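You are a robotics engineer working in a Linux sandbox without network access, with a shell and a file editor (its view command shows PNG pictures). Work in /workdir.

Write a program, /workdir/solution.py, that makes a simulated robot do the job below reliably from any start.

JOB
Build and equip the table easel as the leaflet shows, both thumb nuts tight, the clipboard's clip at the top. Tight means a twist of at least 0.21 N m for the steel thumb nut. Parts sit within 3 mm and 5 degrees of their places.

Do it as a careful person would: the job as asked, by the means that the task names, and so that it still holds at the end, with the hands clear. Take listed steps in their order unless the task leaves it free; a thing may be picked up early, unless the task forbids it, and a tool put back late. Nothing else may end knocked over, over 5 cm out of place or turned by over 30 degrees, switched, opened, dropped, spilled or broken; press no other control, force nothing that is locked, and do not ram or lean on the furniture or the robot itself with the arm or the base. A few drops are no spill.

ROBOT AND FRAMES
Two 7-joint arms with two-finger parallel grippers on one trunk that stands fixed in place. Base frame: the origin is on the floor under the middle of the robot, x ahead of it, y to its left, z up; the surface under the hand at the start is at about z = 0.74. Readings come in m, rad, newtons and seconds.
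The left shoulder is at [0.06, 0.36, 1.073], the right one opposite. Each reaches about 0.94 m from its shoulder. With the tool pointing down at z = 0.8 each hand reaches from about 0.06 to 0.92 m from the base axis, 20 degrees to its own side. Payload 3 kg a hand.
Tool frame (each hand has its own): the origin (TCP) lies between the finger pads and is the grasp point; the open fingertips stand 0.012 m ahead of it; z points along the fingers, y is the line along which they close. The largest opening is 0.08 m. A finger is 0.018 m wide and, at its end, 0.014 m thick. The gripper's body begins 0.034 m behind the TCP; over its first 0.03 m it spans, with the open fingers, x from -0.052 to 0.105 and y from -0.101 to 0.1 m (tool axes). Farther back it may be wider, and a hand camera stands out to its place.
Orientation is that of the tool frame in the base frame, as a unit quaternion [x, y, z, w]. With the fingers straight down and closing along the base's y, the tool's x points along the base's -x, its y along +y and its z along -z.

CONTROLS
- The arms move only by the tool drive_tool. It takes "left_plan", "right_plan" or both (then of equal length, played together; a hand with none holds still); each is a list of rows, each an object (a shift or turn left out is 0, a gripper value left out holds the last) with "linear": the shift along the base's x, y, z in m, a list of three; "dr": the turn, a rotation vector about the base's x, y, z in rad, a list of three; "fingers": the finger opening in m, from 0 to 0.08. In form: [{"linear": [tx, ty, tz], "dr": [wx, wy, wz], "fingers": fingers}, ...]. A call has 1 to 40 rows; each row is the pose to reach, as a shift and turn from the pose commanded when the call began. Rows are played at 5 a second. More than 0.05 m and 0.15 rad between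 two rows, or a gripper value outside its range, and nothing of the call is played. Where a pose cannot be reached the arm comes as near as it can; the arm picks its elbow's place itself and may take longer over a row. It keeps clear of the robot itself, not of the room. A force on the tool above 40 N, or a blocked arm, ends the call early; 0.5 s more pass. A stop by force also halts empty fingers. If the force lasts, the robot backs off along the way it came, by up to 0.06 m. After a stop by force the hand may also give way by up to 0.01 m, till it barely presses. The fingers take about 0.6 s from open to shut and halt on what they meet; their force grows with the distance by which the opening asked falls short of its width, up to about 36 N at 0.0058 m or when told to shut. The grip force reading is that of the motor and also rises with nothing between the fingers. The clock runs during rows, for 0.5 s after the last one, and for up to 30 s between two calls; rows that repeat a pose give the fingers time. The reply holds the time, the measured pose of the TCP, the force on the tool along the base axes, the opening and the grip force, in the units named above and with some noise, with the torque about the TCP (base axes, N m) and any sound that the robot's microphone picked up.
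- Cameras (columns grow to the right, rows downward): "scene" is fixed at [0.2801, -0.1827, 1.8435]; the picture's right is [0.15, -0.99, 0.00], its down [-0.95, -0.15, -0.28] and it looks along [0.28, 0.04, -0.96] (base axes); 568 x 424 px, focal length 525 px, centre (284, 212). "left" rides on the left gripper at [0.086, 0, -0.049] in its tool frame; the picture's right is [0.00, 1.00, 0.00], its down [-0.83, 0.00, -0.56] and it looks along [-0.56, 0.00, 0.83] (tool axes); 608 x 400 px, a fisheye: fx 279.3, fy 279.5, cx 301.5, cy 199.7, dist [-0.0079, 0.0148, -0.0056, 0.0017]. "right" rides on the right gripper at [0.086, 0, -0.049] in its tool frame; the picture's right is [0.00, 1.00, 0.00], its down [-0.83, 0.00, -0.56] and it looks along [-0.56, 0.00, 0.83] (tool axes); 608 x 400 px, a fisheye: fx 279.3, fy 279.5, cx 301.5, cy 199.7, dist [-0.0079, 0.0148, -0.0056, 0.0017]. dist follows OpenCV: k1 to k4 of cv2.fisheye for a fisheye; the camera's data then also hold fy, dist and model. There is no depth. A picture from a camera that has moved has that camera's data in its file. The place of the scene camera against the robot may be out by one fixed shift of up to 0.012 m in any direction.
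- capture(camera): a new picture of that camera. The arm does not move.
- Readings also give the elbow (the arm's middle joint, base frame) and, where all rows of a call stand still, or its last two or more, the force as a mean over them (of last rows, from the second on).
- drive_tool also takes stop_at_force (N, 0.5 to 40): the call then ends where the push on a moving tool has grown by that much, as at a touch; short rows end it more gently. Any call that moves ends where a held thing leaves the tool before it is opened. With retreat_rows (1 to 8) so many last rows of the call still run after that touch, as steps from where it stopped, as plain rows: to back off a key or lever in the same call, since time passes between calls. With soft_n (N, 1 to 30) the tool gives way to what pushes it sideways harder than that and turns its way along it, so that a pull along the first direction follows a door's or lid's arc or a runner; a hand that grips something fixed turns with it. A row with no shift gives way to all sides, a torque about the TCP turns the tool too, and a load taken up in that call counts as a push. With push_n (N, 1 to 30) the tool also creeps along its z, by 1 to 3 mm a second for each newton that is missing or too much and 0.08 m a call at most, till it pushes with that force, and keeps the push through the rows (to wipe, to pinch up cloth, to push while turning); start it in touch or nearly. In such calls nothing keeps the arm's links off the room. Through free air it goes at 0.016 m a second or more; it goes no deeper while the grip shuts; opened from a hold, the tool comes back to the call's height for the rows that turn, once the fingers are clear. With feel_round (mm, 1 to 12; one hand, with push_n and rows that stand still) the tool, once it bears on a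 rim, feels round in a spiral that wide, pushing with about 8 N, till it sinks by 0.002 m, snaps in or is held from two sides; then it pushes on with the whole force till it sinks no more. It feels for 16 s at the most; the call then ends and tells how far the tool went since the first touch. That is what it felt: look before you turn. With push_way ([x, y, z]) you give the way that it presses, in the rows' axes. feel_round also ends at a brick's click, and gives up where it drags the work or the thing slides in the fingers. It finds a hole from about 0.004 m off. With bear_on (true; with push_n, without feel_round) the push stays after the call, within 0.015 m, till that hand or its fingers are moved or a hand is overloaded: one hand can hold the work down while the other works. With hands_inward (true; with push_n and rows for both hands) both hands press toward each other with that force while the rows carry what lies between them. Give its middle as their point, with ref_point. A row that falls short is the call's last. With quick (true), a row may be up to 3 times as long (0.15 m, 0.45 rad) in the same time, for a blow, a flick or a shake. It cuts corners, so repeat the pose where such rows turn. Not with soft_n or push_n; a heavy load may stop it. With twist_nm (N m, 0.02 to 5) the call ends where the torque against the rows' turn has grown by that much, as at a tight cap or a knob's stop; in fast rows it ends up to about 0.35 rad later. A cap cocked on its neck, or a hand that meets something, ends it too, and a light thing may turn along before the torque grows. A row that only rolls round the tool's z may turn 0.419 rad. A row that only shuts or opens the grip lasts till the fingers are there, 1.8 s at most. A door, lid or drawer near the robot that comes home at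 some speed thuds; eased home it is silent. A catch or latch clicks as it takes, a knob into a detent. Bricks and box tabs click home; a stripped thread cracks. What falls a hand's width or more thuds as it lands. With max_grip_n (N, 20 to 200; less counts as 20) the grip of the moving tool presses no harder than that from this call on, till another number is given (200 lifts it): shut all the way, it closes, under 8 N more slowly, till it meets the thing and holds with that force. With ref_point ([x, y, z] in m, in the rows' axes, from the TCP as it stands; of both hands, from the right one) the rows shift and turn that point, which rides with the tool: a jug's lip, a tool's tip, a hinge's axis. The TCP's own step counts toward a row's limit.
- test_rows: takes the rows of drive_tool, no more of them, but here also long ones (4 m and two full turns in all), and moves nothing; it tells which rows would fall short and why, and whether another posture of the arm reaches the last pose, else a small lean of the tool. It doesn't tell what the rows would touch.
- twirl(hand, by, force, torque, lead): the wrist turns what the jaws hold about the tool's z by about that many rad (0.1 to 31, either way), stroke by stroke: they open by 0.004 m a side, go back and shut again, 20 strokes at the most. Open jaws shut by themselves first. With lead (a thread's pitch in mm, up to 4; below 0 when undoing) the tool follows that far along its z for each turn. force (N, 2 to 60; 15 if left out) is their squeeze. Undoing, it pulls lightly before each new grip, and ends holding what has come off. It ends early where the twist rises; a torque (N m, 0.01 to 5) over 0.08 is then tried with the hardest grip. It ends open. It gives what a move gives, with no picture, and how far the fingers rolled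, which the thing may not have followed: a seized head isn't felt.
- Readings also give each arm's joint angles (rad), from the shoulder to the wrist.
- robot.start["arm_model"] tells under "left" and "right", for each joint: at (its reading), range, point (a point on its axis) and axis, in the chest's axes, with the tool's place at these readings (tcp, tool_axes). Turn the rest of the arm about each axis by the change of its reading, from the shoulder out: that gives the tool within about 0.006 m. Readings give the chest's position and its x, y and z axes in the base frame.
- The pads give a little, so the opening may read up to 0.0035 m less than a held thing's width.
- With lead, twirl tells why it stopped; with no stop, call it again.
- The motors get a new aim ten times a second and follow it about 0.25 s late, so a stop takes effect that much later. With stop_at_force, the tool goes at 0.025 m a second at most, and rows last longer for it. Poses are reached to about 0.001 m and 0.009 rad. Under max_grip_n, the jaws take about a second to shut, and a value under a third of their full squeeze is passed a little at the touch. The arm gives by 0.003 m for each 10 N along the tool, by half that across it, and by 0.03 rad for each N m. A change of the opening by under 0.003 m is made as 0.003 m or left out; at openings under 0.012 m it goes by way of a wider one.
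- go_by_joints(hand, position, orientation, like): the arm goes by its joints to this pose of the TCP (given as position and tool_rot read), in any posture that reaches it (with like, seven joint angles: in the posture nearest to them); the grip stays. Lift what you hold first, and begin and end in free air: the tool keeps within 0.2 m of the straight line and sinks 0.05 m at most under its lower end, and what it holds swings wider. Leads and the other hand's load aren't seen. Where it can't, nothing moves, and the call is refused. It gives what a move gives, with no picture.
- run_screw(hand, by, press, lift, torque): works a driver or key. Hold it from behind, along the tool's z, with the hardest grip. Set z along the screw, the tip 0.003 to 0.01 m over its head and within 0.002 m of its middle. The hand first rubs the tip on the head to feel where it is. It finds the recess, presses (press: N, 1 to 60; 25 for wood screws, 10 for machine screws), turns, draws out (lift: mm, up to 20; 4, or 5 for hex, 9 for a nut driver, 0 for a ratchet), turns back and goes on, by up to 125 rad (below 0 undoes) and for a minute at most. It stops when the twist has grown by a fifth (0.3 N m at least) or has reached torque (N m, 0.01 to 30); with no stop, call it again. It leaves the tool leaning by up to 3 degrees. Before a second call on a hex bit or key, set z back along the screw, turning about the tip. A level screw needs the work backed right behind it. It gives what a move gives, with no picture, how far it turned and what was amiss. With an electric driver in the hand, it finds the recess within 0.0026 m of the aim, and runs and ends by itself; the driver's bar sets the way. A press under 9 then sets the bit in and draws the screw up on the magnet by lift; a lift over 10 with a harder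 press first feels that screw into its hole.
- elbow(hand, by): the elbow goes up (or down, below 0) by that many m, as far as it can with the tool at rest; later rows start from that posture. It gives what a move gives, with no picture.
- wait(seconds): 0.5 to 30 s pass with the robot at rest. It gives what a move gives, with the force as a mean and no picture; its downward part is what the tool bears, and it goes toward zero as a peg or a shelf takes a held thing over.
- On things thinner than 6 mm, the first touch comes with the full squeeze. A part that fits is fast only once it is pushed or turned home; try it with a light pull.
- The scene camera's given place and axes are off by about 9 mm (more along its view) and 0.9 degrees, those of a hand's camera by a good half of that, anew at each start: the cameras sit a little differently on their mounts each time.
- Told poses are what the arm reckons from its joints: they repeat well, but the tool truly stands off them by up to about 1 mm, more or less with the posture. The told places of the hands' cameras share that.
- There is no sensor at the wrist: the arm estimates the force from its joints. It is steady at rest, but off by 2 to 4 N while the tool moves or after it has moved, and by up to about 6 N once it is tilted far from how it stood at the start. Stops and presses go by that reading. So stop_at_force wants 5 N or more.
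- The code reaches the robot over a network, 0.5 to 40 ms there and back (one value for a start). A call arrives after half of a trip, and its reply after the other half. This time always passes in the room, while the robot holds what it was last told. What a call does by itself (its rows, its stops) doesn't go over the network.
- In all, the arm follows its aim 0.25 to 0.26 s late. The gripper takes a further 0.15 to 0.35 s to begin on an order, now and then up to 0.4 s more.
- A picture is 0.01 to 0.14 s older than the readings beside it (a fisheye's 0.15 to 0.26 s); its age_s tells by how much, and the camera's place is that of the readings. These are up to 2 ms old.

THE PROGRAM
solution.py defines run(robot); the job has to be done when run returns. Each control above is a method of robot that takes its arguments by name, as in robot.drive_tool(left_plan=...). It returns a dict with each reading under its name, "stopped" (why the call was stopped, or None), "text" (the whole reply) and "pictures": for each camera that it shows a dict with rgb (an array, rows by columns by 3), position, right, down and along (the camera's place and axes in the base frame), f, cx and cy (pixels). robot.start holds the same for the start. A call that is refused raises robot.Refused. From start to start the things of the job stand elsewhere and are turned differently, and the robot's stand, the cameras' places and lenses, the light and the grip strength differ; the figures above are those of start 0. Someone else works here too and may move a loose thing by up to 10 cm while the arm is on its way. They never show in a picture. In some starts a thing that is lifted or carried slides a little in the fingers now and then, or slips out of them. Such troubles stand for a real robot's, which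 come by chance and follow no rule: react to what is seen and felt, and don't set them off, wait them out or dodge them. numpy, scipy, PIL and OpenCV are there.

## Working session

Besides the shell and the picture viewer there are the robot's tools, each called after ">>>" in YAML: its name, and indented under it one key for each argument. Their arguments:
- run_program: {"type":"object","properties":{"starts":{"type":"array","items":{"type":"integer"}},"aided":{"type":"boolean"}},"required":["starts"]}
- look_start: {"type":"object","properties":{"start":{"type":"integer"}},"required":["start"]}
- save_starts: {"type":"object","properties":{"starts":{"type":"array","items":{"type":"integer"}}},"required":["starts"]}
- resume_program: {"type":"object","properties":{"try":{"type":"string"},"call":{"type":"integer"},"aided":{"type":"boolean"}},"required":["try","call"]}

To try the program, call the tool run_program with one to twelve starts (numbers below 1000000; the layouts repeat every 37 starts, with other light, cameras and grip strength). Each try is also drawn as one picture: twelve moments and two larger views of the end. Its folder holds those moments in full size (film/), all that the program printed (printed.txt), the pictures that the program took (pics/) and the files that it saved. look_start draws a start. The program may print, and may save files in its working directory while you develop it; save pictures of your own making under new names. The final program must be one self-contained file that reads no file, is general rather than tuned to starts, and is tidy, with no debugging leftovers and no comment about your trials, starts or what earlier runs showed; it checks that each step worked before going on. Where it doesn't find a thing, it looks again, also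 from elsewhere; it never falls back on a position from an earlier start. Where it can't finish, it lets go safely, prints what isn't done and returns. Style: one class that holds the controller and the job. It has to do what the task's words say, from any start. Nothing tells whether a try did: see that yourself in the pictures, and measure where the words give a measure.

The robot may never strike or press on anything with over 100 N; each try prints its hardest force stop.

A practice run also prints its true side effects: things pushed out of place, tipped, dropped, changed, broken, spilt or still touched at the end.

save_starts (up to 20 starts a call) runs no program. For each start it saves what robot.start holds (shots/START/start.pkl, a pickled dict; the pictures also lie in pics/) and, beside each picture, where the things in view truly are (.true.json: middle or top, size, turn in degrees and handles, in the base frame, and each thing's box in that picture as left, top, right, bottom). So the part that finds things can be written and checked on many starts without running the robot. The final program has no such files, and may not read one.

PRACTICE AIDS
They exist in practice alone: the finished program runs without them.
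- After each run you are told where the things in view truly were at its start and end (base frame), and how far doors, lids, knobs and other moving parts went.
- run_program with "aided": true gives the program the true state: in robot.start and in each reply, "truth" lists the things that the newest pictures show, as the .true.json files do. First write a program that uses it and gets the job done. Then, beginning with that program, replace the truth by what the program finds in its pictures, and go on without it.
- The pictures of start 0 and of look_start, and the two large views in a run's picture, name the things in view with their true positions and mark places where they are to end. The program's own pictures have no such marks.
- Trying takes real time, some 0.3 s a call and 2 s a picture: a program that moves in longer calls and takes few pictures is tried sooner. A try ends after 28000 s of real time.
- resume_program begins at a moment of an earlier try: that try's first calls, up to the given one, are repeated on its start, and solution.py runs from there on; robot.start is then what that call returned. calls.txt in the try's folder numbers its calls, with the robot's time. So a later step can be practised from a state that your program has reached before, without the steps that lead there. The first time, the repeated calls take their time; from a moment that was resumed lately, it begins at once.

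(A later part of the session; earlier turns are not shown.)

View /workdir/runs/018_start26/film.png

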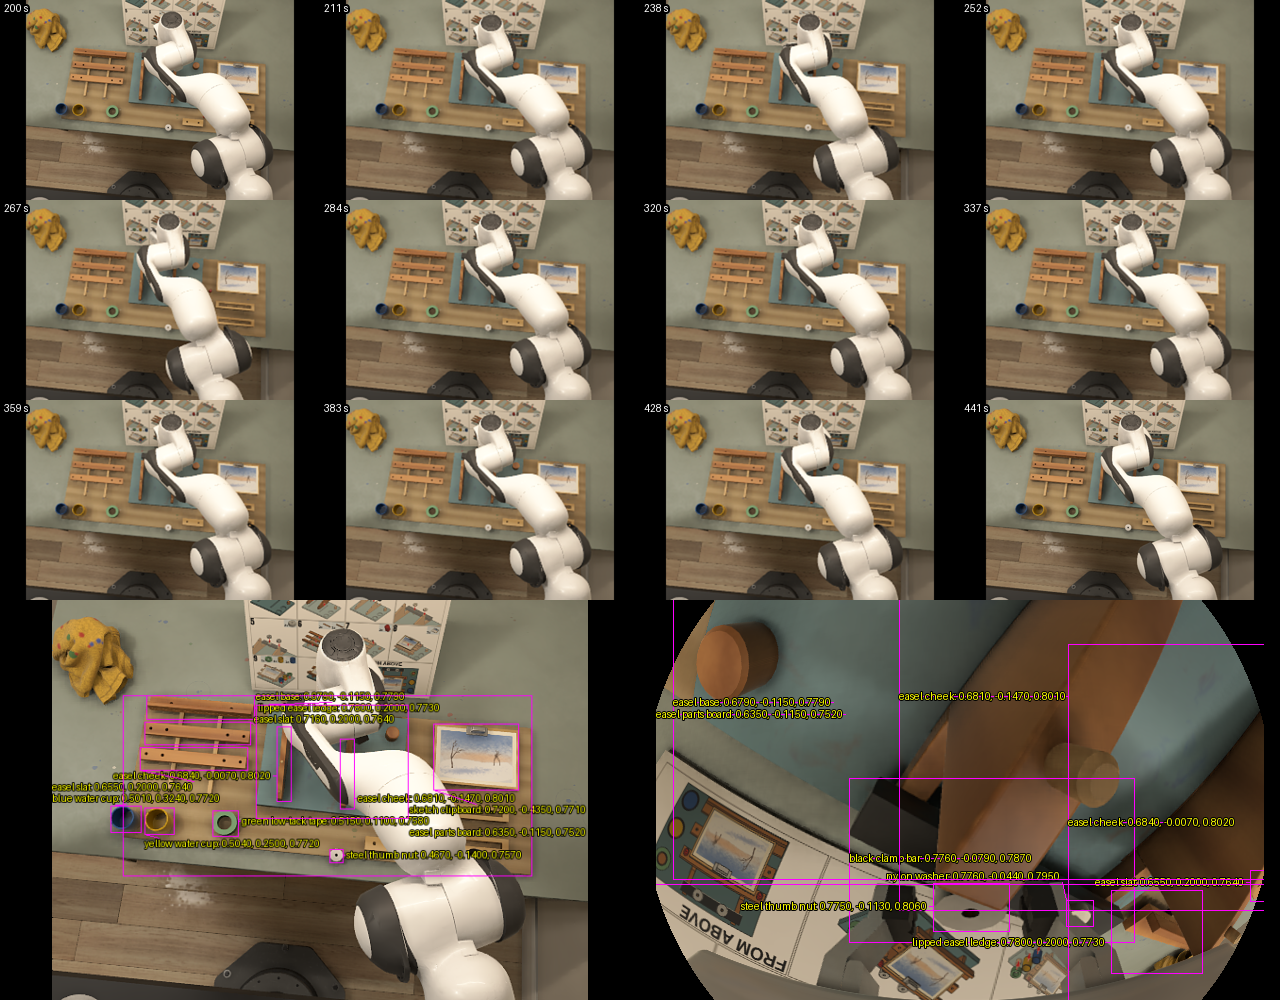

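```bash
cd /workdir && ls && wc -l src/*.py devfoot.py x1.py && cat build.py && cat src/a_geom.py
```

```text
ba.py
base.py
build.py
cam.py
corr0.pkl
corr1.pkl
dev.py
devfoot.py
fake.py
hv.py
m_clip.py
m_fing.py
m_plate.py
m_things.py
metro.py
metro2.py
o4.txt
orth.py
pics
runs
shots
solution.py
src
start0
sv.py
t.py
t2.py
t3.py
t4.py
t5.py
t6.py
t7.py
t8.py
tab.py
tab2.py
v
vt.py
x1.py
x2.py
x3.py
x_survey.py
  212 src/a_geom.py
  108 src/b_parts.py
  244 src/c_vision.py
   79 src/c_vision2.py
  125 src/d_arm.py
   55 src/d_grips.py
  223 src/e_control.py
  221 src/f_handle.py
   53 devfoot.py
   21 x1.py
 1341 total
import sys,glob,base64
fs=sorted(glob.glob('/workdir/src/*.py')); src=''
for f in fs:
    t=open(f).read().rstrip()+'\n'
    src+=t if not src else ('\n' if t.startswith('    ') else '\n\n')+t
for f in sys.argv[1:]:
    if f.endswith('.pkl'): src+='\nSTATE=%r\n'%base64.b64encode(open(f,'rb').read()).decode()
    else: src+=open(f).read()
open('/workdir/solution.py','w').write(src); compile(src,'solution.py','exec'); print(src.count('\n'),'lines')
"""Builds and equips the table easel of the leaflet.

Parts are located by fitting their edge models to the hand cameras' pictures.  Before each
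joint the held part and its seat are measured in the same picture, then the part is lowered
under a force limit and the result is checked.  Lengths are in metres, poses are 4 x 4 matrices.
"""
import itertools
from types import SimpleNamespace as Record

import cv2
import numpy as np
from numpy.linalg import inv, norm
from scipy.spatial import ConvexHull
from scipy.spatial.transform import Rotation

MM = 0.001
DEG = np.pi / 180
UP = np.array([0.0, 0.0, 1.0])
LABELS = itertools.count()


# ---------------------------------------------------------------- poses

def pose(position=(0, 0, 0), rotation=None):
    T = np.eye(4)
    T[:3, 3] = position
    if rotation is not None:
        T[:3, :3] = rotation
    return T


def shift(x=0.0, y=0.0, z=0.0):
    return pose((x, y, z))


def turn(x=0.0, y=0.0, z=0.0):
    """The pose that turns by a rotation vector."""
    return pose(rotation=Rotation.from_rotvec((x, y, z)).as_matrix())


def twist(six):
    return shift(*six[:3]) @ turn(*six[3:])


def untwist(T):
    return np.r_[T[:3, 3], Rotation.from_matrix(T[:3, :3]).as_rotvec()]


def apply(T, points):
    return np.asarray(points) @ T[:3, :3].T + T[:3, 3]


def about(point, T):
    """The motion T, carried out about a point."""
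    return pose(point) @ T @ pose(-np.asarray(point))


def unit(v):
    return v / (norm(v, axis=-1, keepdims=True) + 1e-12)


def yaw_of(T):
    return np.arctan2(T[1, 0], T[0, 0])


def angle_between(a, b):
    return np.arctan2(norm(np.cross(a, b)), np.dot(a, b))


def align(a, b):
    """The shortest turn that takes the direction a to b."""
    return turn(*unit(np.cross(a, b)) * angle_between(a, b))


def levelled(T):
    return pose(T[:3, 3]) @ turn(z=yaw_of(T))


def wrap(angle):
    return (angle + np.pi) % (2 * np.pi) - np.pi


# ---------------------------------------------------------------- shapes

def hull(corners):
    """A convex solid: its corners, and its faces as rows (outward normal, offset)."""
    corners = np.asarray(corners, float)
    faces = np.unique(ConvexHull(corners).equations.round(7), axis=0)
    middle = (corners.min(0) + corners.max(0)) / 2
    return Record(corners=corners, faces=faces, middle=middle, radius=norm(corners - middle, axis=1).max())


def box(xs, ys, zs):
    """A box from its limits in millimetres."""
    return hull([(x * MM, y * MM, z * MM) for x in xs for y in ys for z in zs])


def ring_points(radius, z, count, centre=(0, 0)):
    a = (np.arange(count) + 0.5) * 2 * np.pi / count
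    return np.c_[centre[0] + radius * np.cos(a), centre[1] + radius * np.sin(a), np.full(count, z)] * MM


def cylinder(radius, zs, centre=(0, 0)):
    return hull(np.vstack([ring_points(radius, z, 16, centre) for z in zs]))


def moved(T, solids):
    out = []
    for s in solids:
        normals = s.faces[:, :3] @ T[:3, :3].T
        faces = np.c_[normals, s.faces[:, 3] - normals @ T[:3, 3]]
        out.append(Record(corners=apply(T, s.corners), faces=faces, middle=apply(T, s.middle), radius=s.radius))
    return out


def line(a, b, pitch=4.0, dark=(0, 0, 0)):
    """Samples of a straight edge given in millimetres: rows (point, tangent, way to its darker side, label)."""
    a, b = np.array(a, float), np.array(b, float)
    count = max(2, int(round(norm(b - a) / pitch)))
    margin = min(0.25, 1.5 / norm(b - a))
    points = a + np.linspace(margin, 1 - margin, count)[:, None] * (b - a)
    return np.c_[points * MM, np.tile([*unit(b - a), *dark, next(LABELS)], (count, 1))]


def outline(corners, pitch=4.0, dark=0):
    """Samples of a closed polygon; dark is 1 where it is darker inside, -1 where outside."""
    corners = np.array(corners, float)
    rows = []
    for a, b in zip(corners, np.roll(corners, -1, 0)):
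        rows.append(line(a, b, pitch, unit(corners.mean(0) - (a + b) / 2) * dark))
    return np.vstack(rows)


def rectangle(xs, ys, z, pitch=4.0, dark=0):
    return outline([(xs[0], ys[0], z), (xs[1], ys[0], z), (xs[1], ys[1], z), (xs[0], ys[1], z)], pitch, dark)


def box_edges(xs, ys, zs, pitch=4.0):
    uprights = [line((x, y, zs[0]), (x, y, zs[1]), pitch) for x in xs for y in ys]
    return np.vstack([rectangle(xs, ys, z, pitch) for z in zs] + uprights)


def circle(radius, z, count, centre=(0, 0), dark=0):
    outward = ring_points(1 / MM, 0, count)
    return np.c_[ring_points(radius, z, count, centre), np.cross(UP, outward), -dark * outward, np.full(count, next(LABELS))]


def moved_edges(T, edges):
    return np.c_[apply(T, edges[:, :3]), edges[:, 3:6] @ T[:3, :3].T, edges[:, 6:9] @ T[:3, :3].T, edges[:, 9]]


def shape(solids, edges, rods=()):
    """A model: convex solids, edge samples and rods (frame, radius, z from, z to), seen by their flanks."""
    return Record(solids=list(solids), edges=np.vstack(edges), rods=list(rods))


def joined(*placed):
    """One model from pairs of pose and model."""
    return shape([s for T, m in placed for s in moved(T, m.solids)],
                 [moved_edges(T, m.edges) + np.r_[np.zeros(9), i / len(placed)] for i, (T, m) in enumerate(placed)],
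                 [(T @ rod[0], *rod[1:]) for T, m in placed for rod in m.rods])


def flanks(rod, eye):
    """The two outlines of a rod as seen from a point."""
    frame, radius, z0, z1 = rod
    x, y, _ = apply(inv(frame), eye) / MM
    spread = np.arccos(min(1.0, radius / (np.hypot(x, y) + 1e-9)))
    rows = []
    for a in np.arctan2(y, x) + np.array([-spread, spread]):
        foot = radius * np.cos(a), radius * np.sin(a)
        rows.append(line((*foot, z0), (*foot, z1), 2.0))
    return moved_edges(frame, np.vstack(rows))


def first_hit(eye, ways, solids, grow=0.0):
    """How far each ray from the eye goes till it meets one of the solids, grown by a margin, and which one."""
    depth, index = np.full(len(ways), np.inf), np.full(len(ways), -1)
    for i, s in enumerate(solids):
        towards = s.middle - eye
        near = np.flatnonzero(towards @ towards - np.maximum(ways @ towards, 0) ** 2 < (s.radius + 3 * MM) ** 2)
        if len(near):
            rate = s.faces[:, :3] @ ways[near].T
            rate[np.abs(rate) < 1e-12] = 1e-12
            t = (grow - s.faces[:, 3] - s.faces[:, :3] @ eye)[:, None] / rate
            enter = np.where(rate < 0, t, 0).max(0).clip(0)
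            met = enter < np.minimum(np.where(rate > 0, t, np.inf).min(0), depth[near])
            depth[near[met]], index[near[met]] = enter[met], i
    return depth, index


def hidden(eye, points, solids, grow):
    """Which points the solids, grown by a margin, hide from the eye."""
    return first_hit(eye, unit(points - eye), solids, grow)[0] < norm(points - eye, axis=1)


def clearance(points, solids, limit=0.03):
    """The least distance from the points to the solids (below zero inside one), up to a limit."""
    least = limit
    for s in solids:
        near = points[np.sum((points - s.middle) ** 2, 1) < (s.radius + max(least, 0)) ** 2]
        if len(near):
            least = min(least, (near @ s.faces[:, :3].T + s.faces[:, 3]).max(1).min())
    return least




def distance(model, T, solids, limit=0.012):
    """The least distance between a model at a pose and the solids, up to a limit."""
    corners = apply(inv(T), np.vstack([s.corners for s in solids]))
    return min(clearance(apply(T, model.edges[:, :3]), solids, limit), clearance(corners, model.solids, limit))
```

```bash
cd /workdir && cat src/b_parts.py src/d_grips.py
```

```text
# ---------------------------------------------------------------- the kit
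# The plate's frame lies on its top in the middle of the easel, x to the rear.  The parts' own
# frames lie in the middle of their undersides.  Figures in this section are millimetres.

SLOPE = 20 * DEG
MAT, TABLE = -16.0, -25.0
STUD_X, STUD_Y, STUD_TOP = 103.0, 35.0, 44.5
DOWELS = (-84.1, -23.9, 38.1)


def place(x=0.0, y=0.0, z=0.0, yaw=0.0):
    return shift(x * MM, y * MM, z * MM) @ turn(z=yaw * DEG)


def on_slope(x):
    """The frame on a cheek's sloping edge."""
    return place(x, 0, 25.5 + (x + 98) * np.tan(SLOPE)) @ turn(y=-SLOPE)


def plate_shape():
    edges = [box_edges((-112, 124.6), (-198, 122), (MAT, 0), 6), circle(15.3, 20, 24, (80, -164))]
    edges += [rectangle((-70.6, 70.6), (y - 6.6, y + 6.6), 0, dark=1) for y in (-70, 70)]
    edges += [circle(26, 0, 36, (x, -164), dark=1) for x in (-78, -2)]
    solids = [box((-112, 124.6), (-198, 122), (MAT, 0)), cylinder(15.3, (0, 20), (80, -164))]
    solids += [cylinder(3, (0, STUD_TOP), (STUD_X, y)) for y in (-STUD_Y, STUD_Y)]
    rods = [(place(STUD_X, y), 2.9, 0, STUD_TOP - 3) for y in (-STUD_Y, STUD_Y)]
    return shape(solids, edges, rods + [(place(80, -164), 15.3, 0, 18)])


def cheek_shape():
    ridge = [(x, on_slope(x)[2, 3] / MM) for x in (-99, 58.5)]
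    profile = [(-70, 0), (-99, 0), *ridge, (58.5, 15.7), (120.5, 15.7), (120.5, 0), (70, 0)]
    edges = [line((a[0], y, a[1]), (b[0], y, b[1])) for a, b in zip(profile, profile[1:]) for y in (-6, 6)]
    edges += [line((x, -6, z), (x, 6, z), 3) for x, z in profile[1:-1]]
    solids = [hull([(x * MM, y * MM, z * MM) for x, z in [(-99, 0), *ridge, (58.5, 0)] for y in (-6, 6)]),
              box((58.5, 120.5), (-6, 6), (0, 15.7)), box((-70, 70), (-6, 6), (-11, 0))]
    for x in DOWELS:
        solids += moved(on_slope(x), [cylinder(3, (0, 7.5))])
        edges.append(moved_edges(on_slope(x), circle(2.8, 7.5, 12)))
    return shape(solids, edges, [(on_slope(x), 3, -0.5, 6.5) for x in DOWELS])


def strip_shape(width, length, height, holes):
    limits = (-width / 2, width / 2), (-length / 2, length / 2), (0, height)
    bores = [circle(radius, height, 12, (0, side * y), dark=1) for y, radius in holes for side in (-1, 1)]
    return shape([box(*limits)], [box_edges(*limits, 6)] + bores)


def ledge_shape():
    profile = [(-7.5, 10), (16, 10), (16, 0), (-16, 0), (-16, 28), (-7.5, 28)]
    edges = [line((x, -120, z), (x, 120, z), 6) for x, z in profile]
    edges += [outline([(x, y, z) for x, z in profile]) for y in (-120, 120)]
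    edges += [circle(3.6, 10, 12, (0, y), dark=1) for y in (-70, 70)]
    return shape([box((-16, 16), (-120, 120), (0, 10)), box((-16, -7.5), (-120, 120), (10, 28))], edges)


def clipboard_shape():
    board = (-70, 70), (-95, 95), (0, 4.8)
    clip = (48.9, 68.2), (-24, 24), (4.8, 7.8)
    handle = (53.5, 63), (-14.5, 14.5), (7.8, 23.6)
    paper = rectangle((-65.4, 63.5), (-90.5, 90.5), 4.8, 6, dark=-1)
    return shape([box(*board), box(*clip), box(*handle)],
                 [box_edges(*board, 6), paper, rectangle(*clip[:2], 7.8, 3), box_edges(*handle, 3)])


def ring_shape(radius, bore, height, dark=0):
    return shape([cylinder(radius, (0, height))],
                 [circle(radius, height, 28), circle(radius, 0, 28), circle(bore, height, 16, dark=dark)],
                 [(np.eye(4), radius, 0, height)])


def nut_shape():
    return shape([cylinder(13.8, (5.3, 16)), cylinder(8, (0, 5.3))],
                 [circle(13.7, 16, 28), circle(13.7, 5.3, 28), circle(3.1, 16, 12, dark=1), circle(8, 0, 16)],
                 [(np.eye(4), 13.7, 5.3, 16)])


def peg_shape():
    head = hull(np.vstack([ring_points(6.8, 9, 16), ring_points(6.8, 24.5, 16), ring_points(4, 28, 16)]))
    return shape([head, cylinder(3, (0, 9))], [circle(4, 28, 12), circle(6.8, 9, 16)],
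                 [(np.eye(4), 6.8, 9, 24.5), (np.eye(4), 3, 0, 9)])


def cup_shape():
    body = hull(np.vstack([ring_points(22, 0, 16), ring_points(25, 4, 16), ring_points(25, 46, 16)]))
    return shape([body], [circle(25, 46, 40), circle(22, 46, 40)], [(np.eye(4), 25, 5, 46)])


def stand_shape():
    """The mat with its rails, holders and peg block, in the frame that the plate has at first."""
    boxes = [((-210, 121), (-487, 412), (TABLE, MAT)), ((-190, -160), (-212, -122), (MAT, -2))]
    boxes += [((-100, 125), (y - 5, y + 5), (MAT, -6)) for y in (232, 322)]
    boxes += [((x + y - 4.5, x + y + 4.5), (-426, -266), (MAT, -2)) for x in (-155, -85) for y in (-11, 11)]
    bores = [circle(3.7, -2, 12, (-175, y), dark=1) for y in (-142, -192)]
    return shape([box(*b) for b in boxes], [box_edges(*b, 8) for b in boxes] + bores)


PLATE, STAND = plate_shape(), stand_shape()
TABLE_TOP = box((-255, 600), (-700, 900), (TABLE - 40, TABLE))
LEAFLET = joined((place(z=TABLE + 6) @ turn(y=30 * DEG),
                  shape([box((0, 30), (-210, 210), (-6, 297))], [outline([(0, -210, 0), (0, 210, 0), (0, 210, 297), (0, -210, 297)], 8)])))
SHAPES = {"cheek": cheek_shape(), "bar": strip_shape(24, 170, 12, [(35, 3.8)]), "washer": ring_shape(11, 3.35, 5, 1),
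          "nut": nut_shape(), "slat": strip_shape(28, 240, 10, [(70, 3.6), (107, 3.4)]), "ledge": ledge_shape(),
          "peg": peg_shape(), "clipboard": clipboard_shape(), "tape": ring_shape(27, 16, 19),
          "yellow cup": cup_shape(), "blue cup": cup_shape(), "leaflet": LEAFLET}
RACKED = [("cheek", place(-85, -346, 0, -90)), ("cheek", place(-155, -346, 0, -90)), ("bar", place(-80, 277, -6)),
          ("slat", place(-20, 277, -6)), ("slat", place(41, 277, -6)), ("ledge", place(105, 277, -6)),
          ("clipboard", place(45, -357, -6))]
# ---------------------------------------------------------------- grips and seats

def grips(width, spots, headings, leans=range(-36, 37, 6), force=36, cost=0.0):
    """Tool poses in a part's frame.  A spot is (x, y, height of the fingertips) in mm; the first is the best."""
    rows = []
    for rank, (x, y, z) in enumerate(spots):
        for heading, lean in grid(headings, leans):
            height = z + TIP * np.cos(lean * DEG) + 9 * abs(np.sin(lean * DEG))
            rows.append(Record(T=place(x, y, height, heading) @ turn(y=lean * DEG) @ DOWN, width=width * MM, force=force,
                               cost=cost + 0.25 * np.sqrt(rank) + (lean / 24) ** 2))
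    return rows


ALL_ROUND = np.arange(0, 360, 15)
CHEEK_SPOTS = [(10, 0, 42), (10, 0, 50)]
STRIP_SPOTS = [(0, y, z) for z in (-2, 1) for y in (0, -20, 20, -40, 40)]
GRIPS = {"cheek": grips(12, CHEEK_SPOTS, [180]) + grips(12, CHEEK_SPOTS, [0], cost=0.8),
         "bar": grips(24, STRIP_SPOTS, (-90, 90)),
         "slat": grips(28, STRIP_SPOTS, (-90, 90)),
         "ledge": grips(32, STRIP_SPOTS, (-90, 90)),
         "washer": grips(22, [(0, 0, 0.9)], ALL_ROUND, range(-24, 25, 12)),
         "nut": grips(26.6, [(0, 0, 6.5), (0, 0, 2)], ALL_ROUND, range(-48, 49, 12)),
         "peg": grips(13.6, [(0, 0, 12), (0, 0, 16)], ALL_ROUND, range(-48, 49, 12)),
         "clipboard": grips(9.5, [(58.2, 0, 10)], (-90, 90)) + grips(29, [(58.2, 0, 10)], (0, 180), cost=0.5),
         "tape": grips(54, [(0, 0, 3), (0, 0, 8)], ALL_ROUND, range(-24, 25, 12), force=25),
         "yellow cup": grips(50, [(0, 0, 24), (0, 0, 30)], ALL_ROUND, range(-24, 25, 8), force=20)}
GRIPS["blue cup"] = GRIPS["yellow cup"]


def alike(kind):
    """The turns that leave a part as it was."""
    angles = ALL_ROUND if kind in ROUND else (0, 180) if kind in ("bar", "slat") else (0,)
    return [place(yaw=a) for a in angles]


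def joint(name, kind, seat, entry, hosts=()):
    """A part's place in the plate's frame, how far it sinks in there (mm), and the joints that carry it."""
    return Record(name=name, kind=kind, seat=seat, entry=entry * MM, hosts=hosts)


CHEEKS = ("left cheek", "right cheek")
SIDES = (("left", 1), ("right", -1))
JOINTS = [*(joint(f"{name} cheek", "cheek", place(0, 70 * side), 11) for name, side in SIDES),
          joint("clamp bar", "bar", place(STUD_X, 0, 16), STUD_TOP - 16),
          *(joint(f"{name} washer", "washer", place(STUD_X, STUD_Y * side, 28), STUD_TOP - 28) for name, side in SIDES),
          *(joint(f"{name} nut", "nut", place(STUD_X, STUD_Y * side, 39), STUD_TOP - 39) for name, side in SIDES),
          joint("middle slat", "slat", on_slope(DOWELS[1]), 7.5, CHEEKS),
          joint("top slat", "slat", on_slope(DOWELS[2]), 7.5, CHEEKS),
          joint("ledge", "ledge", on_slope(DOWELS[0]), 7.5, CHEEKS),
          *(joint(f"{name} peg", "peg", on_slope(DOWELS[2]) @ place(0, 107 * side, 1), 9, ("top slat",)) for name, side in SIDES),
          joint("clipboard", "clipboard", on_slope(DOWELS[0]) @ place(62.5, 0, 10), 18, ("ledge",)),
          joint("tape", "tape", place(80, -164), 20),
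          joint("yellow cup", "yellow cup", place(-2, -164, -12), 12),
          joint("blue cup", "blue cup", place(-78, -164, -12), 12)]
NUT_SEAT, NUT_GRIP, PITCH = 33 * MM, 19.5 * MM, 1.0 * MM
```

```bash
cd /workdir && cat src/c_vision.py src/c_vision2.py
```

```text
# ---------------------------------------------------------------- pictures

FISHEYE_RADIUS = 305
PIXEL_NOISE = 0.5
VIEW_ERROR = 0.7 * MM
EDGE_ERROR = 0.2 * MM


def make_view(picture):
    """A picture with its camera; T is the camera's pose as told."""
    u, _, v = np.linalg.svd(np.array([picture["right"], picture["down"], picture["along"]], float).T)
    image = cv2.GaussianBlur(np.asarray(picture["rgb"], np.float32), (0, 0), 0.6)
    return Record(image=image, T=pose(picture["position"], u @ v), dist=picture.get("dist"),
                  f=np.array([picture["f"], picture.get("fy", picture["f"])]),
                  c=np.array([picture["cx"], picture["cy"]]), blinds=[])


def project(view, points):
    d = (np.asarray(points) - view.T[:3, 3]) @ view.T[:3, :3]
    if view.dist is None:
        return d[..., :2] / np.maximum(d[..., 2:], 1e-6) * view.f + view.c
    r = np.hypot(d[..., 0], d[..., 1]) + 1e-12
    theta = np.arctan2(r, d[..., 2])
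    bent = theta * np.polyval([*view.dist[::-1], 1], np.minimum(theta, 1.5) ** 2)
    return d[..., :2] * (bent / r)[..., None] * view.f + view.c


def rays(view, pixels):
    m = (np.asarray(pixels, float) - view.c) / view.f
    if view.dist is None:
        d = np.concatenate([m, np.ones_like(m[..., :1])], -1)
    else:
        bent = theta = norm(m, axis=-1) + 1e-12
        for _ in range(5):
            theta = bent / np.polyval([*view.dist[::-1], 1], theta ** 2)
        d = np.concatenate([m * (np.sin(theta) / bent)[..., None], np.cos(theta)[..., None]], -1)
    return unit(d @ view.T[:3, :3].T)


def at_height(view, pixels, z):
    d = rays(view, pixels)
    return view.T[:3, 3] + d * ((z - view.T[2, 3]) / np.minimum(d[..., 2], -1e-6))[..., None]


def in_frame(view, pixels, margin=4):
    height, width = view.image.shape[:2]
    ok = np.all((pixels >= margin) & (pixels <= np.array([width, height]) - 1 - margin), -1)
    if view.dist is not None:
        ok &= norm(pixels - view.c, axis=-1) < FISHEYE_RADIUS - margin
    return ok


def sample(image, pixels):
    """The image's values at sub-pixel places."""
    flat = np.asarray(pixels, np.float32).reshape(-1, 2)
    padded = np.zeros((-(-len(flat) // 512) * 512 or 512, 2), np.float32)
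    padded[:len(flat)] = flat
    values = cv2.remap(image, padded.reshape(-1, 512, 2), None, cv2.INTER_LINEAR)
    return values.reshape(-1, *image.shape[2:])[:len(flat)].reshape(*np.shape(pixels)[:-1], *image.shape[2:])


def visible_edges(view, model, T, others=(), margin=4):
    """The model's edge samples that the view shows, in the view's frame of reference."""
    eye = view.T[:3, 3]
    local_eye = apply(inv(T), eye)
    edges = np.vstack([model.edges] + [flanks(rod, local_eye) for rod in model.rods])
    edges = edges[in_frame(view, project(view, apply(T, edges[:, :3])), margin)]
    edges = moved_edges(T, edges[~hidden(local_eye, edges[:, :3], model.solids, -0.15 * MM)])
    edges = edges[~hidden(eye, edges[:, :3], view.blinds, 1.0 * MM)]
    return edges[~hidden(eye, edges[:, :3], others, 0.8 * MM)]


def edge_normals(view, edges):
    """Pixels of edge samples, the unit normals there and the sign of the expected step in brightness."""
    pixels = project(view, edges[:, :3])
    along = unit(project(view, edges[:, :3] + 1e-5 * edges[:, 3:6]) - pixels)
    normals = along[:, ::-1] * (1, -1)
    darker = np.sum((project(view, edges[:, :3] + 1e-5 * edges[:, 6:9]) - pixels) * normals, 1)
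    return pixels, normals, -np.sign(darker.round(9))


def contrast(before, after, sign):
    """The size of a step between two colours (nil against the expected sign), and the level to weigh it by."""
    step = after - before
    grey = step.mean(-1)
    size = np.sqrt(grey ** 2 + 2 * np.sum((step - grey[..., None]) ** 2, -1))
    return size * (grey * sign >= 0), 0.5 * (after + before).mean(-1) + 40


def measure_edges(view, edges, reach):
    """Finds each edge sample within some pixels along its normal.

    Gives the points, how a shift of each moves it along that normal, the offsets found and weights.
    """
    pixels, normals, sign = edge_normals(view, edges)
    steps = np.arange(-np.ceil(reach) - 1.5, np.ceil(reach) + 1.6, 0.5)
    spots = pixels[:, None] + steps[:, None] * normals[:, None]
    sideways = (normals[:, ::-1] * (1, -1))[:, None]
    profile = sum(sample(view.image, spots + k * sideways) for k in (-1, 0, 1)) / 3
    size, level = contrast(profile[:, :-4], profile[:, 4:], sign[:, None])
    a, b, c = size[:, :-2], size[:, 1:-1], size[:, 2:]
    strength = b / level[:, 1:-1] * ((b >= a) & (b > c))
    where = steps[3:-3]
    best = np.argmax(np.sqrt(strength) * np.exp(-0.5 * (where / reach) ** 2), 1)
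    a, b, c, strength = (v[np.arange(len(best)), best] for v in (a, b, c, strength))
    offsets = where[best] + np.clip(0.25 * (c - a) / np.maximum(2 * b - a - c, 1e-9), -0.5, 0.5)
    weights = np.clip((strength - 0.025) / 0.1, 0, 1)
    points = edges[:, :3]
    slopes = np.stack([np.sum((project(view, points + 1e-6 * axis) - pixels) * normals, 1) for axis in np.eye(3)], 1)
    return points, slopes / 1e-6, offsets, weights


def jacobian(points, slopes, T):
    """How the edge offsets change with a twist in the frame T."""
    return np.c_[slopes @ T[:3, :3], np.cross(points - T[:3, 3], slopes) @ T[:3, :3]]


def solve(J, offsets, weights, error, spread, scale):
    """A robust least-squares step, with a prior that the sum of error and step be within the spread."""
    step = np.zeros(len(spread))
    for k in range(6):
        w = weights / (1 + ((offsets - J @ step) / (scale * max(1, 3 - k))) ** 2) / PIXEL_NOISE ** 2
        H = (J * spread).T @ (J * spread * w[:, None]) + np.eye(len(spread))
        step = spread * np.linalg.solve(H, (J * spread).T @ (w * offsets) - error / spread)
    return step, np.sqrt(np.diag(inv(H))) * spread


def in_units(spread):
    """A spread given in millimetres and degrees, in metres and radians."""
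    return np.maximum(np.array(spread, float), 1e-4) * np.repeat([MM, DEG], 3)


def fit(views, model, T, spread, others=(), reaches=(5, 3, 2, 1.5), prior=None):
    """Refines a pose on the model's edges, each of which may be a little off.

    The spread is the prior's, in mm and degrees about the model's axes.  The pose is that which the
    first view sees; the other views may be a little out of place.
    """
    prior = T if prior is None else prior
    spread = np.r_[in_units(spread), np.full(3 * len(views) - 3, VIEW_ERROR)]
    slips = np.zeros((len(views), 3))
    result = Record(T=T, support=0.0, count=0, doubt=spread[:6])
    for reach in reaches:
        rows = []
        for i, view in enumerate(views):
            seen_at = pose(slips[i]) @ T
            edges = visible_edges(view, model, seen_at, others)
            if len(edges):
                points, slopes, offsets, weights = measure_edges(view, edges, reach)
                J = np.c_[jacobian(points, slopes, seen_at), np.kron(np.eye(len(views))[i, 1:], slopes)]
                rows.append((J, offsets, weights, norm(slopes, axis=1), edges[:, 9] + 1j * i))
        if not rows:
            return result
        J, offsets, weights, scales, labels = (np.concatenate(column) for column in zip(*rows))
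        own = (labels[:, None] == np.unique(labels)) * scales[:, None]
        error = np.r_[untwist(inv(prior) @ T), slips[1:].ravel(), np.zeros(own.shape[1])]
        step, doubt = solve(np.c_[J, own], offsets, weights, error, np.r_[spread, np.full(own.shape[1], EDGE_ERROR)], max(0.4, reach / 4))
        step = step[:len(spread)]
        T = T @ twist(step[:6])
        slips[1:] += step[6:].reshape(-1, 3)
        agree = (np.abs(offsets - J @ step) < np.hypot(0.7, 1.5 * EDGE_ERROR * scales)) * np.minimum(1, 3 * weights)
        result = Record(T=T, support=agree.mean(), count=agree.sum(), doubt=doubt[:6])
    return result


def grid(*axes):
    """All combinations of the values given for each coordinate."""
    return np.stack(np.meshgrid(*axes, indexing="ij"), -1).reshape(-1, len(axes))


def steps(limit, pitch):
    return np.arange(-round(limit / pitch), round(limit / pitch) + 1) * pitch


def search(views, model, poses, shifts, others=(), width=1.5, keep=3):
    """Tries each pose with each shift and gives those whose edges stand out most."""
    found = []
    for T in poses:
        total, count = np.zeros(len(shifts)), 0
        for view in views:
            edges = visible_edges(view, model, T, others)
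            edges = edges[::1 + len(edges) // 150]
            if len(edges):
                _, normals, sign = edge_normals(view, edges)
                pixels = project(view, edges[:, :3] + shifts[:, None])
                size, level = contrast(*(sample(view.image, pixels + k * width * normals) for k in (-1, 1)), sign)
                total += np.tanh(size / level / 0.25).sum(1)
                count += len(edges)
        found.append((total.max() / (count + 5), pose(shifts[total.argmax()]) @ T))
    return [T for _, T in sorted(found, key=lambda item: -item[0])[:keep]]


def best_fit(views, model, poses, spread, others=(), reaches=(3, 2, 1.5)):
    return max((fit(views, model, T, spread, others, reaches) for T in poses), key=lambda result: result.support)


def plan_picture(view, xs, ys, z):
    """The view's colours on a level grid, and where they are valid."""
    points = grid(xs, ys, [z])
    pixels = project(view, points)
    valid = in_frame(view, pixels) & ~hidden(view.T[:3, 3], points, view.blinds, 2 * MM)
    return sample(view.image, pixels).reshape(len(xs), len(ys), 3), valid.reshape(len(xs), len(ys))


def plate_guess(views, z):
    """The middle of the bluest-green patch of the plate's size."""
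    pitch = 8 * MM
    xs, ys = np.arange(0.35, 1.1, pitch), np.arange(-0.6, 0.5, pitch)
    total = np.zeros((len(xs), len(ys)))
    for view in views:
        colours, valid = plan_picture(view, xs, ys, z)
        red, green, blue = np.moveaxis(np.log(colours + 10), -1, 0)
        teal = (green + blue) / 2 - red
        total += np.clip(teal - np.median(teal[valid]), -0.2, 0.4) * valid
    total = cv2.blur(total, (round(0.32 / pitch), round(0.236 / pitch)))
    i, j = np.unravel_index(total.argmax(), total.shape)
    return shift(xs[i], ys[j], z) @ place(-6, 38)


def calibrate(views, T, others):
    """Finds the camera's place on its hand from the fingertips and the plate, whose pose T is refined with it."""
    spread = np.concatenate([in_units((6, 6, 6, 0.7, 0.7, 0.7)), in_units((20, 20, 10, 0.05, 0.05, 3))]
                            + [in_units((0.6, 0.6, 0.6, 0.06, 0.06, 0.06))] * len(views))
    mount = inv(views[0].tool) @ views[0].T
    x = np.zeros(len(spread))
    for reach in (8, 6, 4, 3, 2, 1.5):
        rows, plate = [], T @ twist(x[6:12])
        for i, view in enumerate(views):
            own = slice(12 + 6 * i, 18 + 6 * i)
            view.T = view.tool @ mount @ twist(x[:6])
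            points, slopes, offsets, weights = measure_edges(view, moved_edges(view.tool, FINGERTIPS.edges), reach / 2 + 1)
            J = np.zeros((len(points), len(x)))
            J[:, :6] = -jacobian(points, slopes, view.T)
            rows.append((J, offsets, weights))
            view.T = view.T @ twist(x[own])
            points, slopes, offsets, weights = measure_edges(view, visible_edges(view, PLATE, plate, others), reach)
            J = np.zeros((len(points), len(x)))
            J[:, :6] = J[:, own] = -jacobian(points, slopes, view.T)
            J[:, 6:12] = jacobian(points, slopes, plate)
            rows.append((J, offsets, weights))
        J, offsets, weights = (np.concatenate(column) for column in zip(*rows))
        step, _ = solve(J, offsets, weights, x, spread, max(0.4, reach / 4))
        x += step
    return Record(mount=mount @ twist(x[:6]), T=T @ twist(x[6:12]), support=np.mean(np.abs(offsets - J @ step) < 0.8))
# ---------------------------------------------------------------- loose parts

# Colours as log(red / green) and log(blue / green) against the mat's, and how far they may stray.
TINTS = {"washer": (-0.11, 0.19, 0.1), "nut": (-0.11, 0.19, 0.14), "peg": (0.68, 0.02, 0.36), "tape": (-0.39, -0.02, 0.15),
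         "yellow cup": (0.11, -0.9, 0.42), "blue cup": (-0.5, 0.66, 0.3)}
ROUND = set(TINTS)


def middle_of(kind):
    corners = np.vstack([s.corners for s in SHAPES[kind].solids])
    return (corners.min(0) + corners.max(0)) / 2


def floor_under(point, solids):
    return point[2] + 0.2 - first_hit(point + 0.2 * UP, -UP[None], solids)[0][0]


def strange_patches(view, solids, kinds):
    """Patches that have the colour of one of the kinds and not that of the solid which should be seen there.

    The first solid is the mat.
    """
    height, width = view.image.shape[:2]
    pixels = grid(np.arange(0, height, 2), np.arange(0, width, 2))[:, ::-1]
    ways = rays(view, pixels)
    depth, index = first_hit(view.T[:3, 3], ways, solids)
    valid = in_frame(view, pixels) & (depth < 0.45) & np.isinf(first_hit(view.T[:3, 3], ways, view.blinds, 2 * MM)[0])
    red, green, blue = np.log(view.image[::2, ::2] + 8).transpose(2, 0, 1)
    glare = green - cv2.medianBlur((green * 40).astype(np.uint8), 31) / 40
    colours = np.stack([red - green, blue - green, 0.2 * glare], -1).reshape(-1, 3)
    mat = valid & (index == 0)
    colours[:, :2] -= np.median(colours[mat, :2], 0) if mat.sum() > 500 else (0.19, -0.34)
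    strange = np.zeros(len(pixels), np.float32)
    for i in np.unique(index[valid]):
        here = valid & (index == i)
        strange[here] = norm(colours[here] - np.median(colours[here], 0), axis=1)
    strange = cv2.morphologyEx(strange.reshape(green.shape), cv2.MORPH_OPEN, np.ones((3, 3))).ravel() > 0.06
    patches = []
    for kind in kinds:
        mask = strange & (norm(colours[:, :2] - TINTS[kind][:2], axis=1) < TINTS[kind][2])
        mask = cv2.morphologyEx(mask.reshape(green.shape).astype(np.uint8), cv2.MORPH_CLOSE, np.ones((3, 3)))
        count, labels = cv2.connectedComponents(mask)
        usual = (SHAPES[kind].solids[0].radius * 1.4) ** 2
        for label in range(1, count):
            here = (labels.ravel() == label) & valid
            area = np.sum((2 * depth[here] / view.f[0]) ** 2)
            if 0.2 < area / usual < 6:
                way = unit(ways[here].mean(0))
                level = np.median(view.T[2, 3] + depth[here] * ways[here, 2]) + min(middle_of(kind)[2], 20 * MM)
                spot = view.T[:3, 3] + way * (level - view.T[2, 3]) / min(way[2], -0.1)
                patches.append(Record(kind=kind, spot=spot, view=view, odds=abs(np.log(area / usual)) + 3 * np.median(depth[here])))
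    return patches


def resting(kind, rotation, spot, floor):
    """The pose of a part that is turned so, has its middle over the spot and touches the floor."""
    T = pose(spot) @ rotation @ pose(-middle_of(kind))
    return shift(z=floor - min(apply(T, s.corners)[:, 2].min() for s in SHAPES[kind].solids)) @ T


def identify(kind, spot, views, solids, span=12 * MM):
    """The pose of a round part near a spot: upright, unless it fits clearly better at a tilt."""
    model, near = SHAPES[kind], [s for s in solids if clearance(spot[None], [s], 0.1) < 0.1]
    floors = {round(floor_under(spot + offset, near), 3) for offset in grid(*[steps(span, span)] * 2, [0])}
    floors = [z for z in floors if abs(z - spot[2]) < 0.05]
    if not floors:
        return Record(T=pose(spot), support=0.0, count=0)
    shifts = grid(*[steps(span, span / 8)] * 2, [0])
    stands = floors + [z - 9 * MM for z in floors if kind == "peg"]
    poses = search(views, model, [resting(kind, np.eye(4), spot, z) for z in stands], shifts, near)
    upright = best_fit(views, model, poses, (3, 3, 1, 0.5, 0.5, 0), near)
    if upright.support > 0.9:
        return upright
    tilts = [turn(z=a) @ turn(y=tilt) for tilt in np.array([15, 35, 55, 72, 90, 125]) * DEG
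             for a in np.linspace(0, 2 * np.pi, int(4 + 12 * np.sin(tilt)), endpoint=False)] + [turn(y=np.pi)]
    shifts = grid(*[steps(span, span / 4)] * 2, steps(3 * MM, 3 * MM))
    poses = search(views, model, [resting(kind, R, spot, min(floors)) for R in tilts], shifts, near, width=2, keep=5)
    tilted = best_fit(views, model, poses + [upright.T], (4, 4, 4, 12, 12, 0), near, (4, 3, 2, 1.5))
    return tilted if tilted.support > upright.support + 0.06 else upright
```

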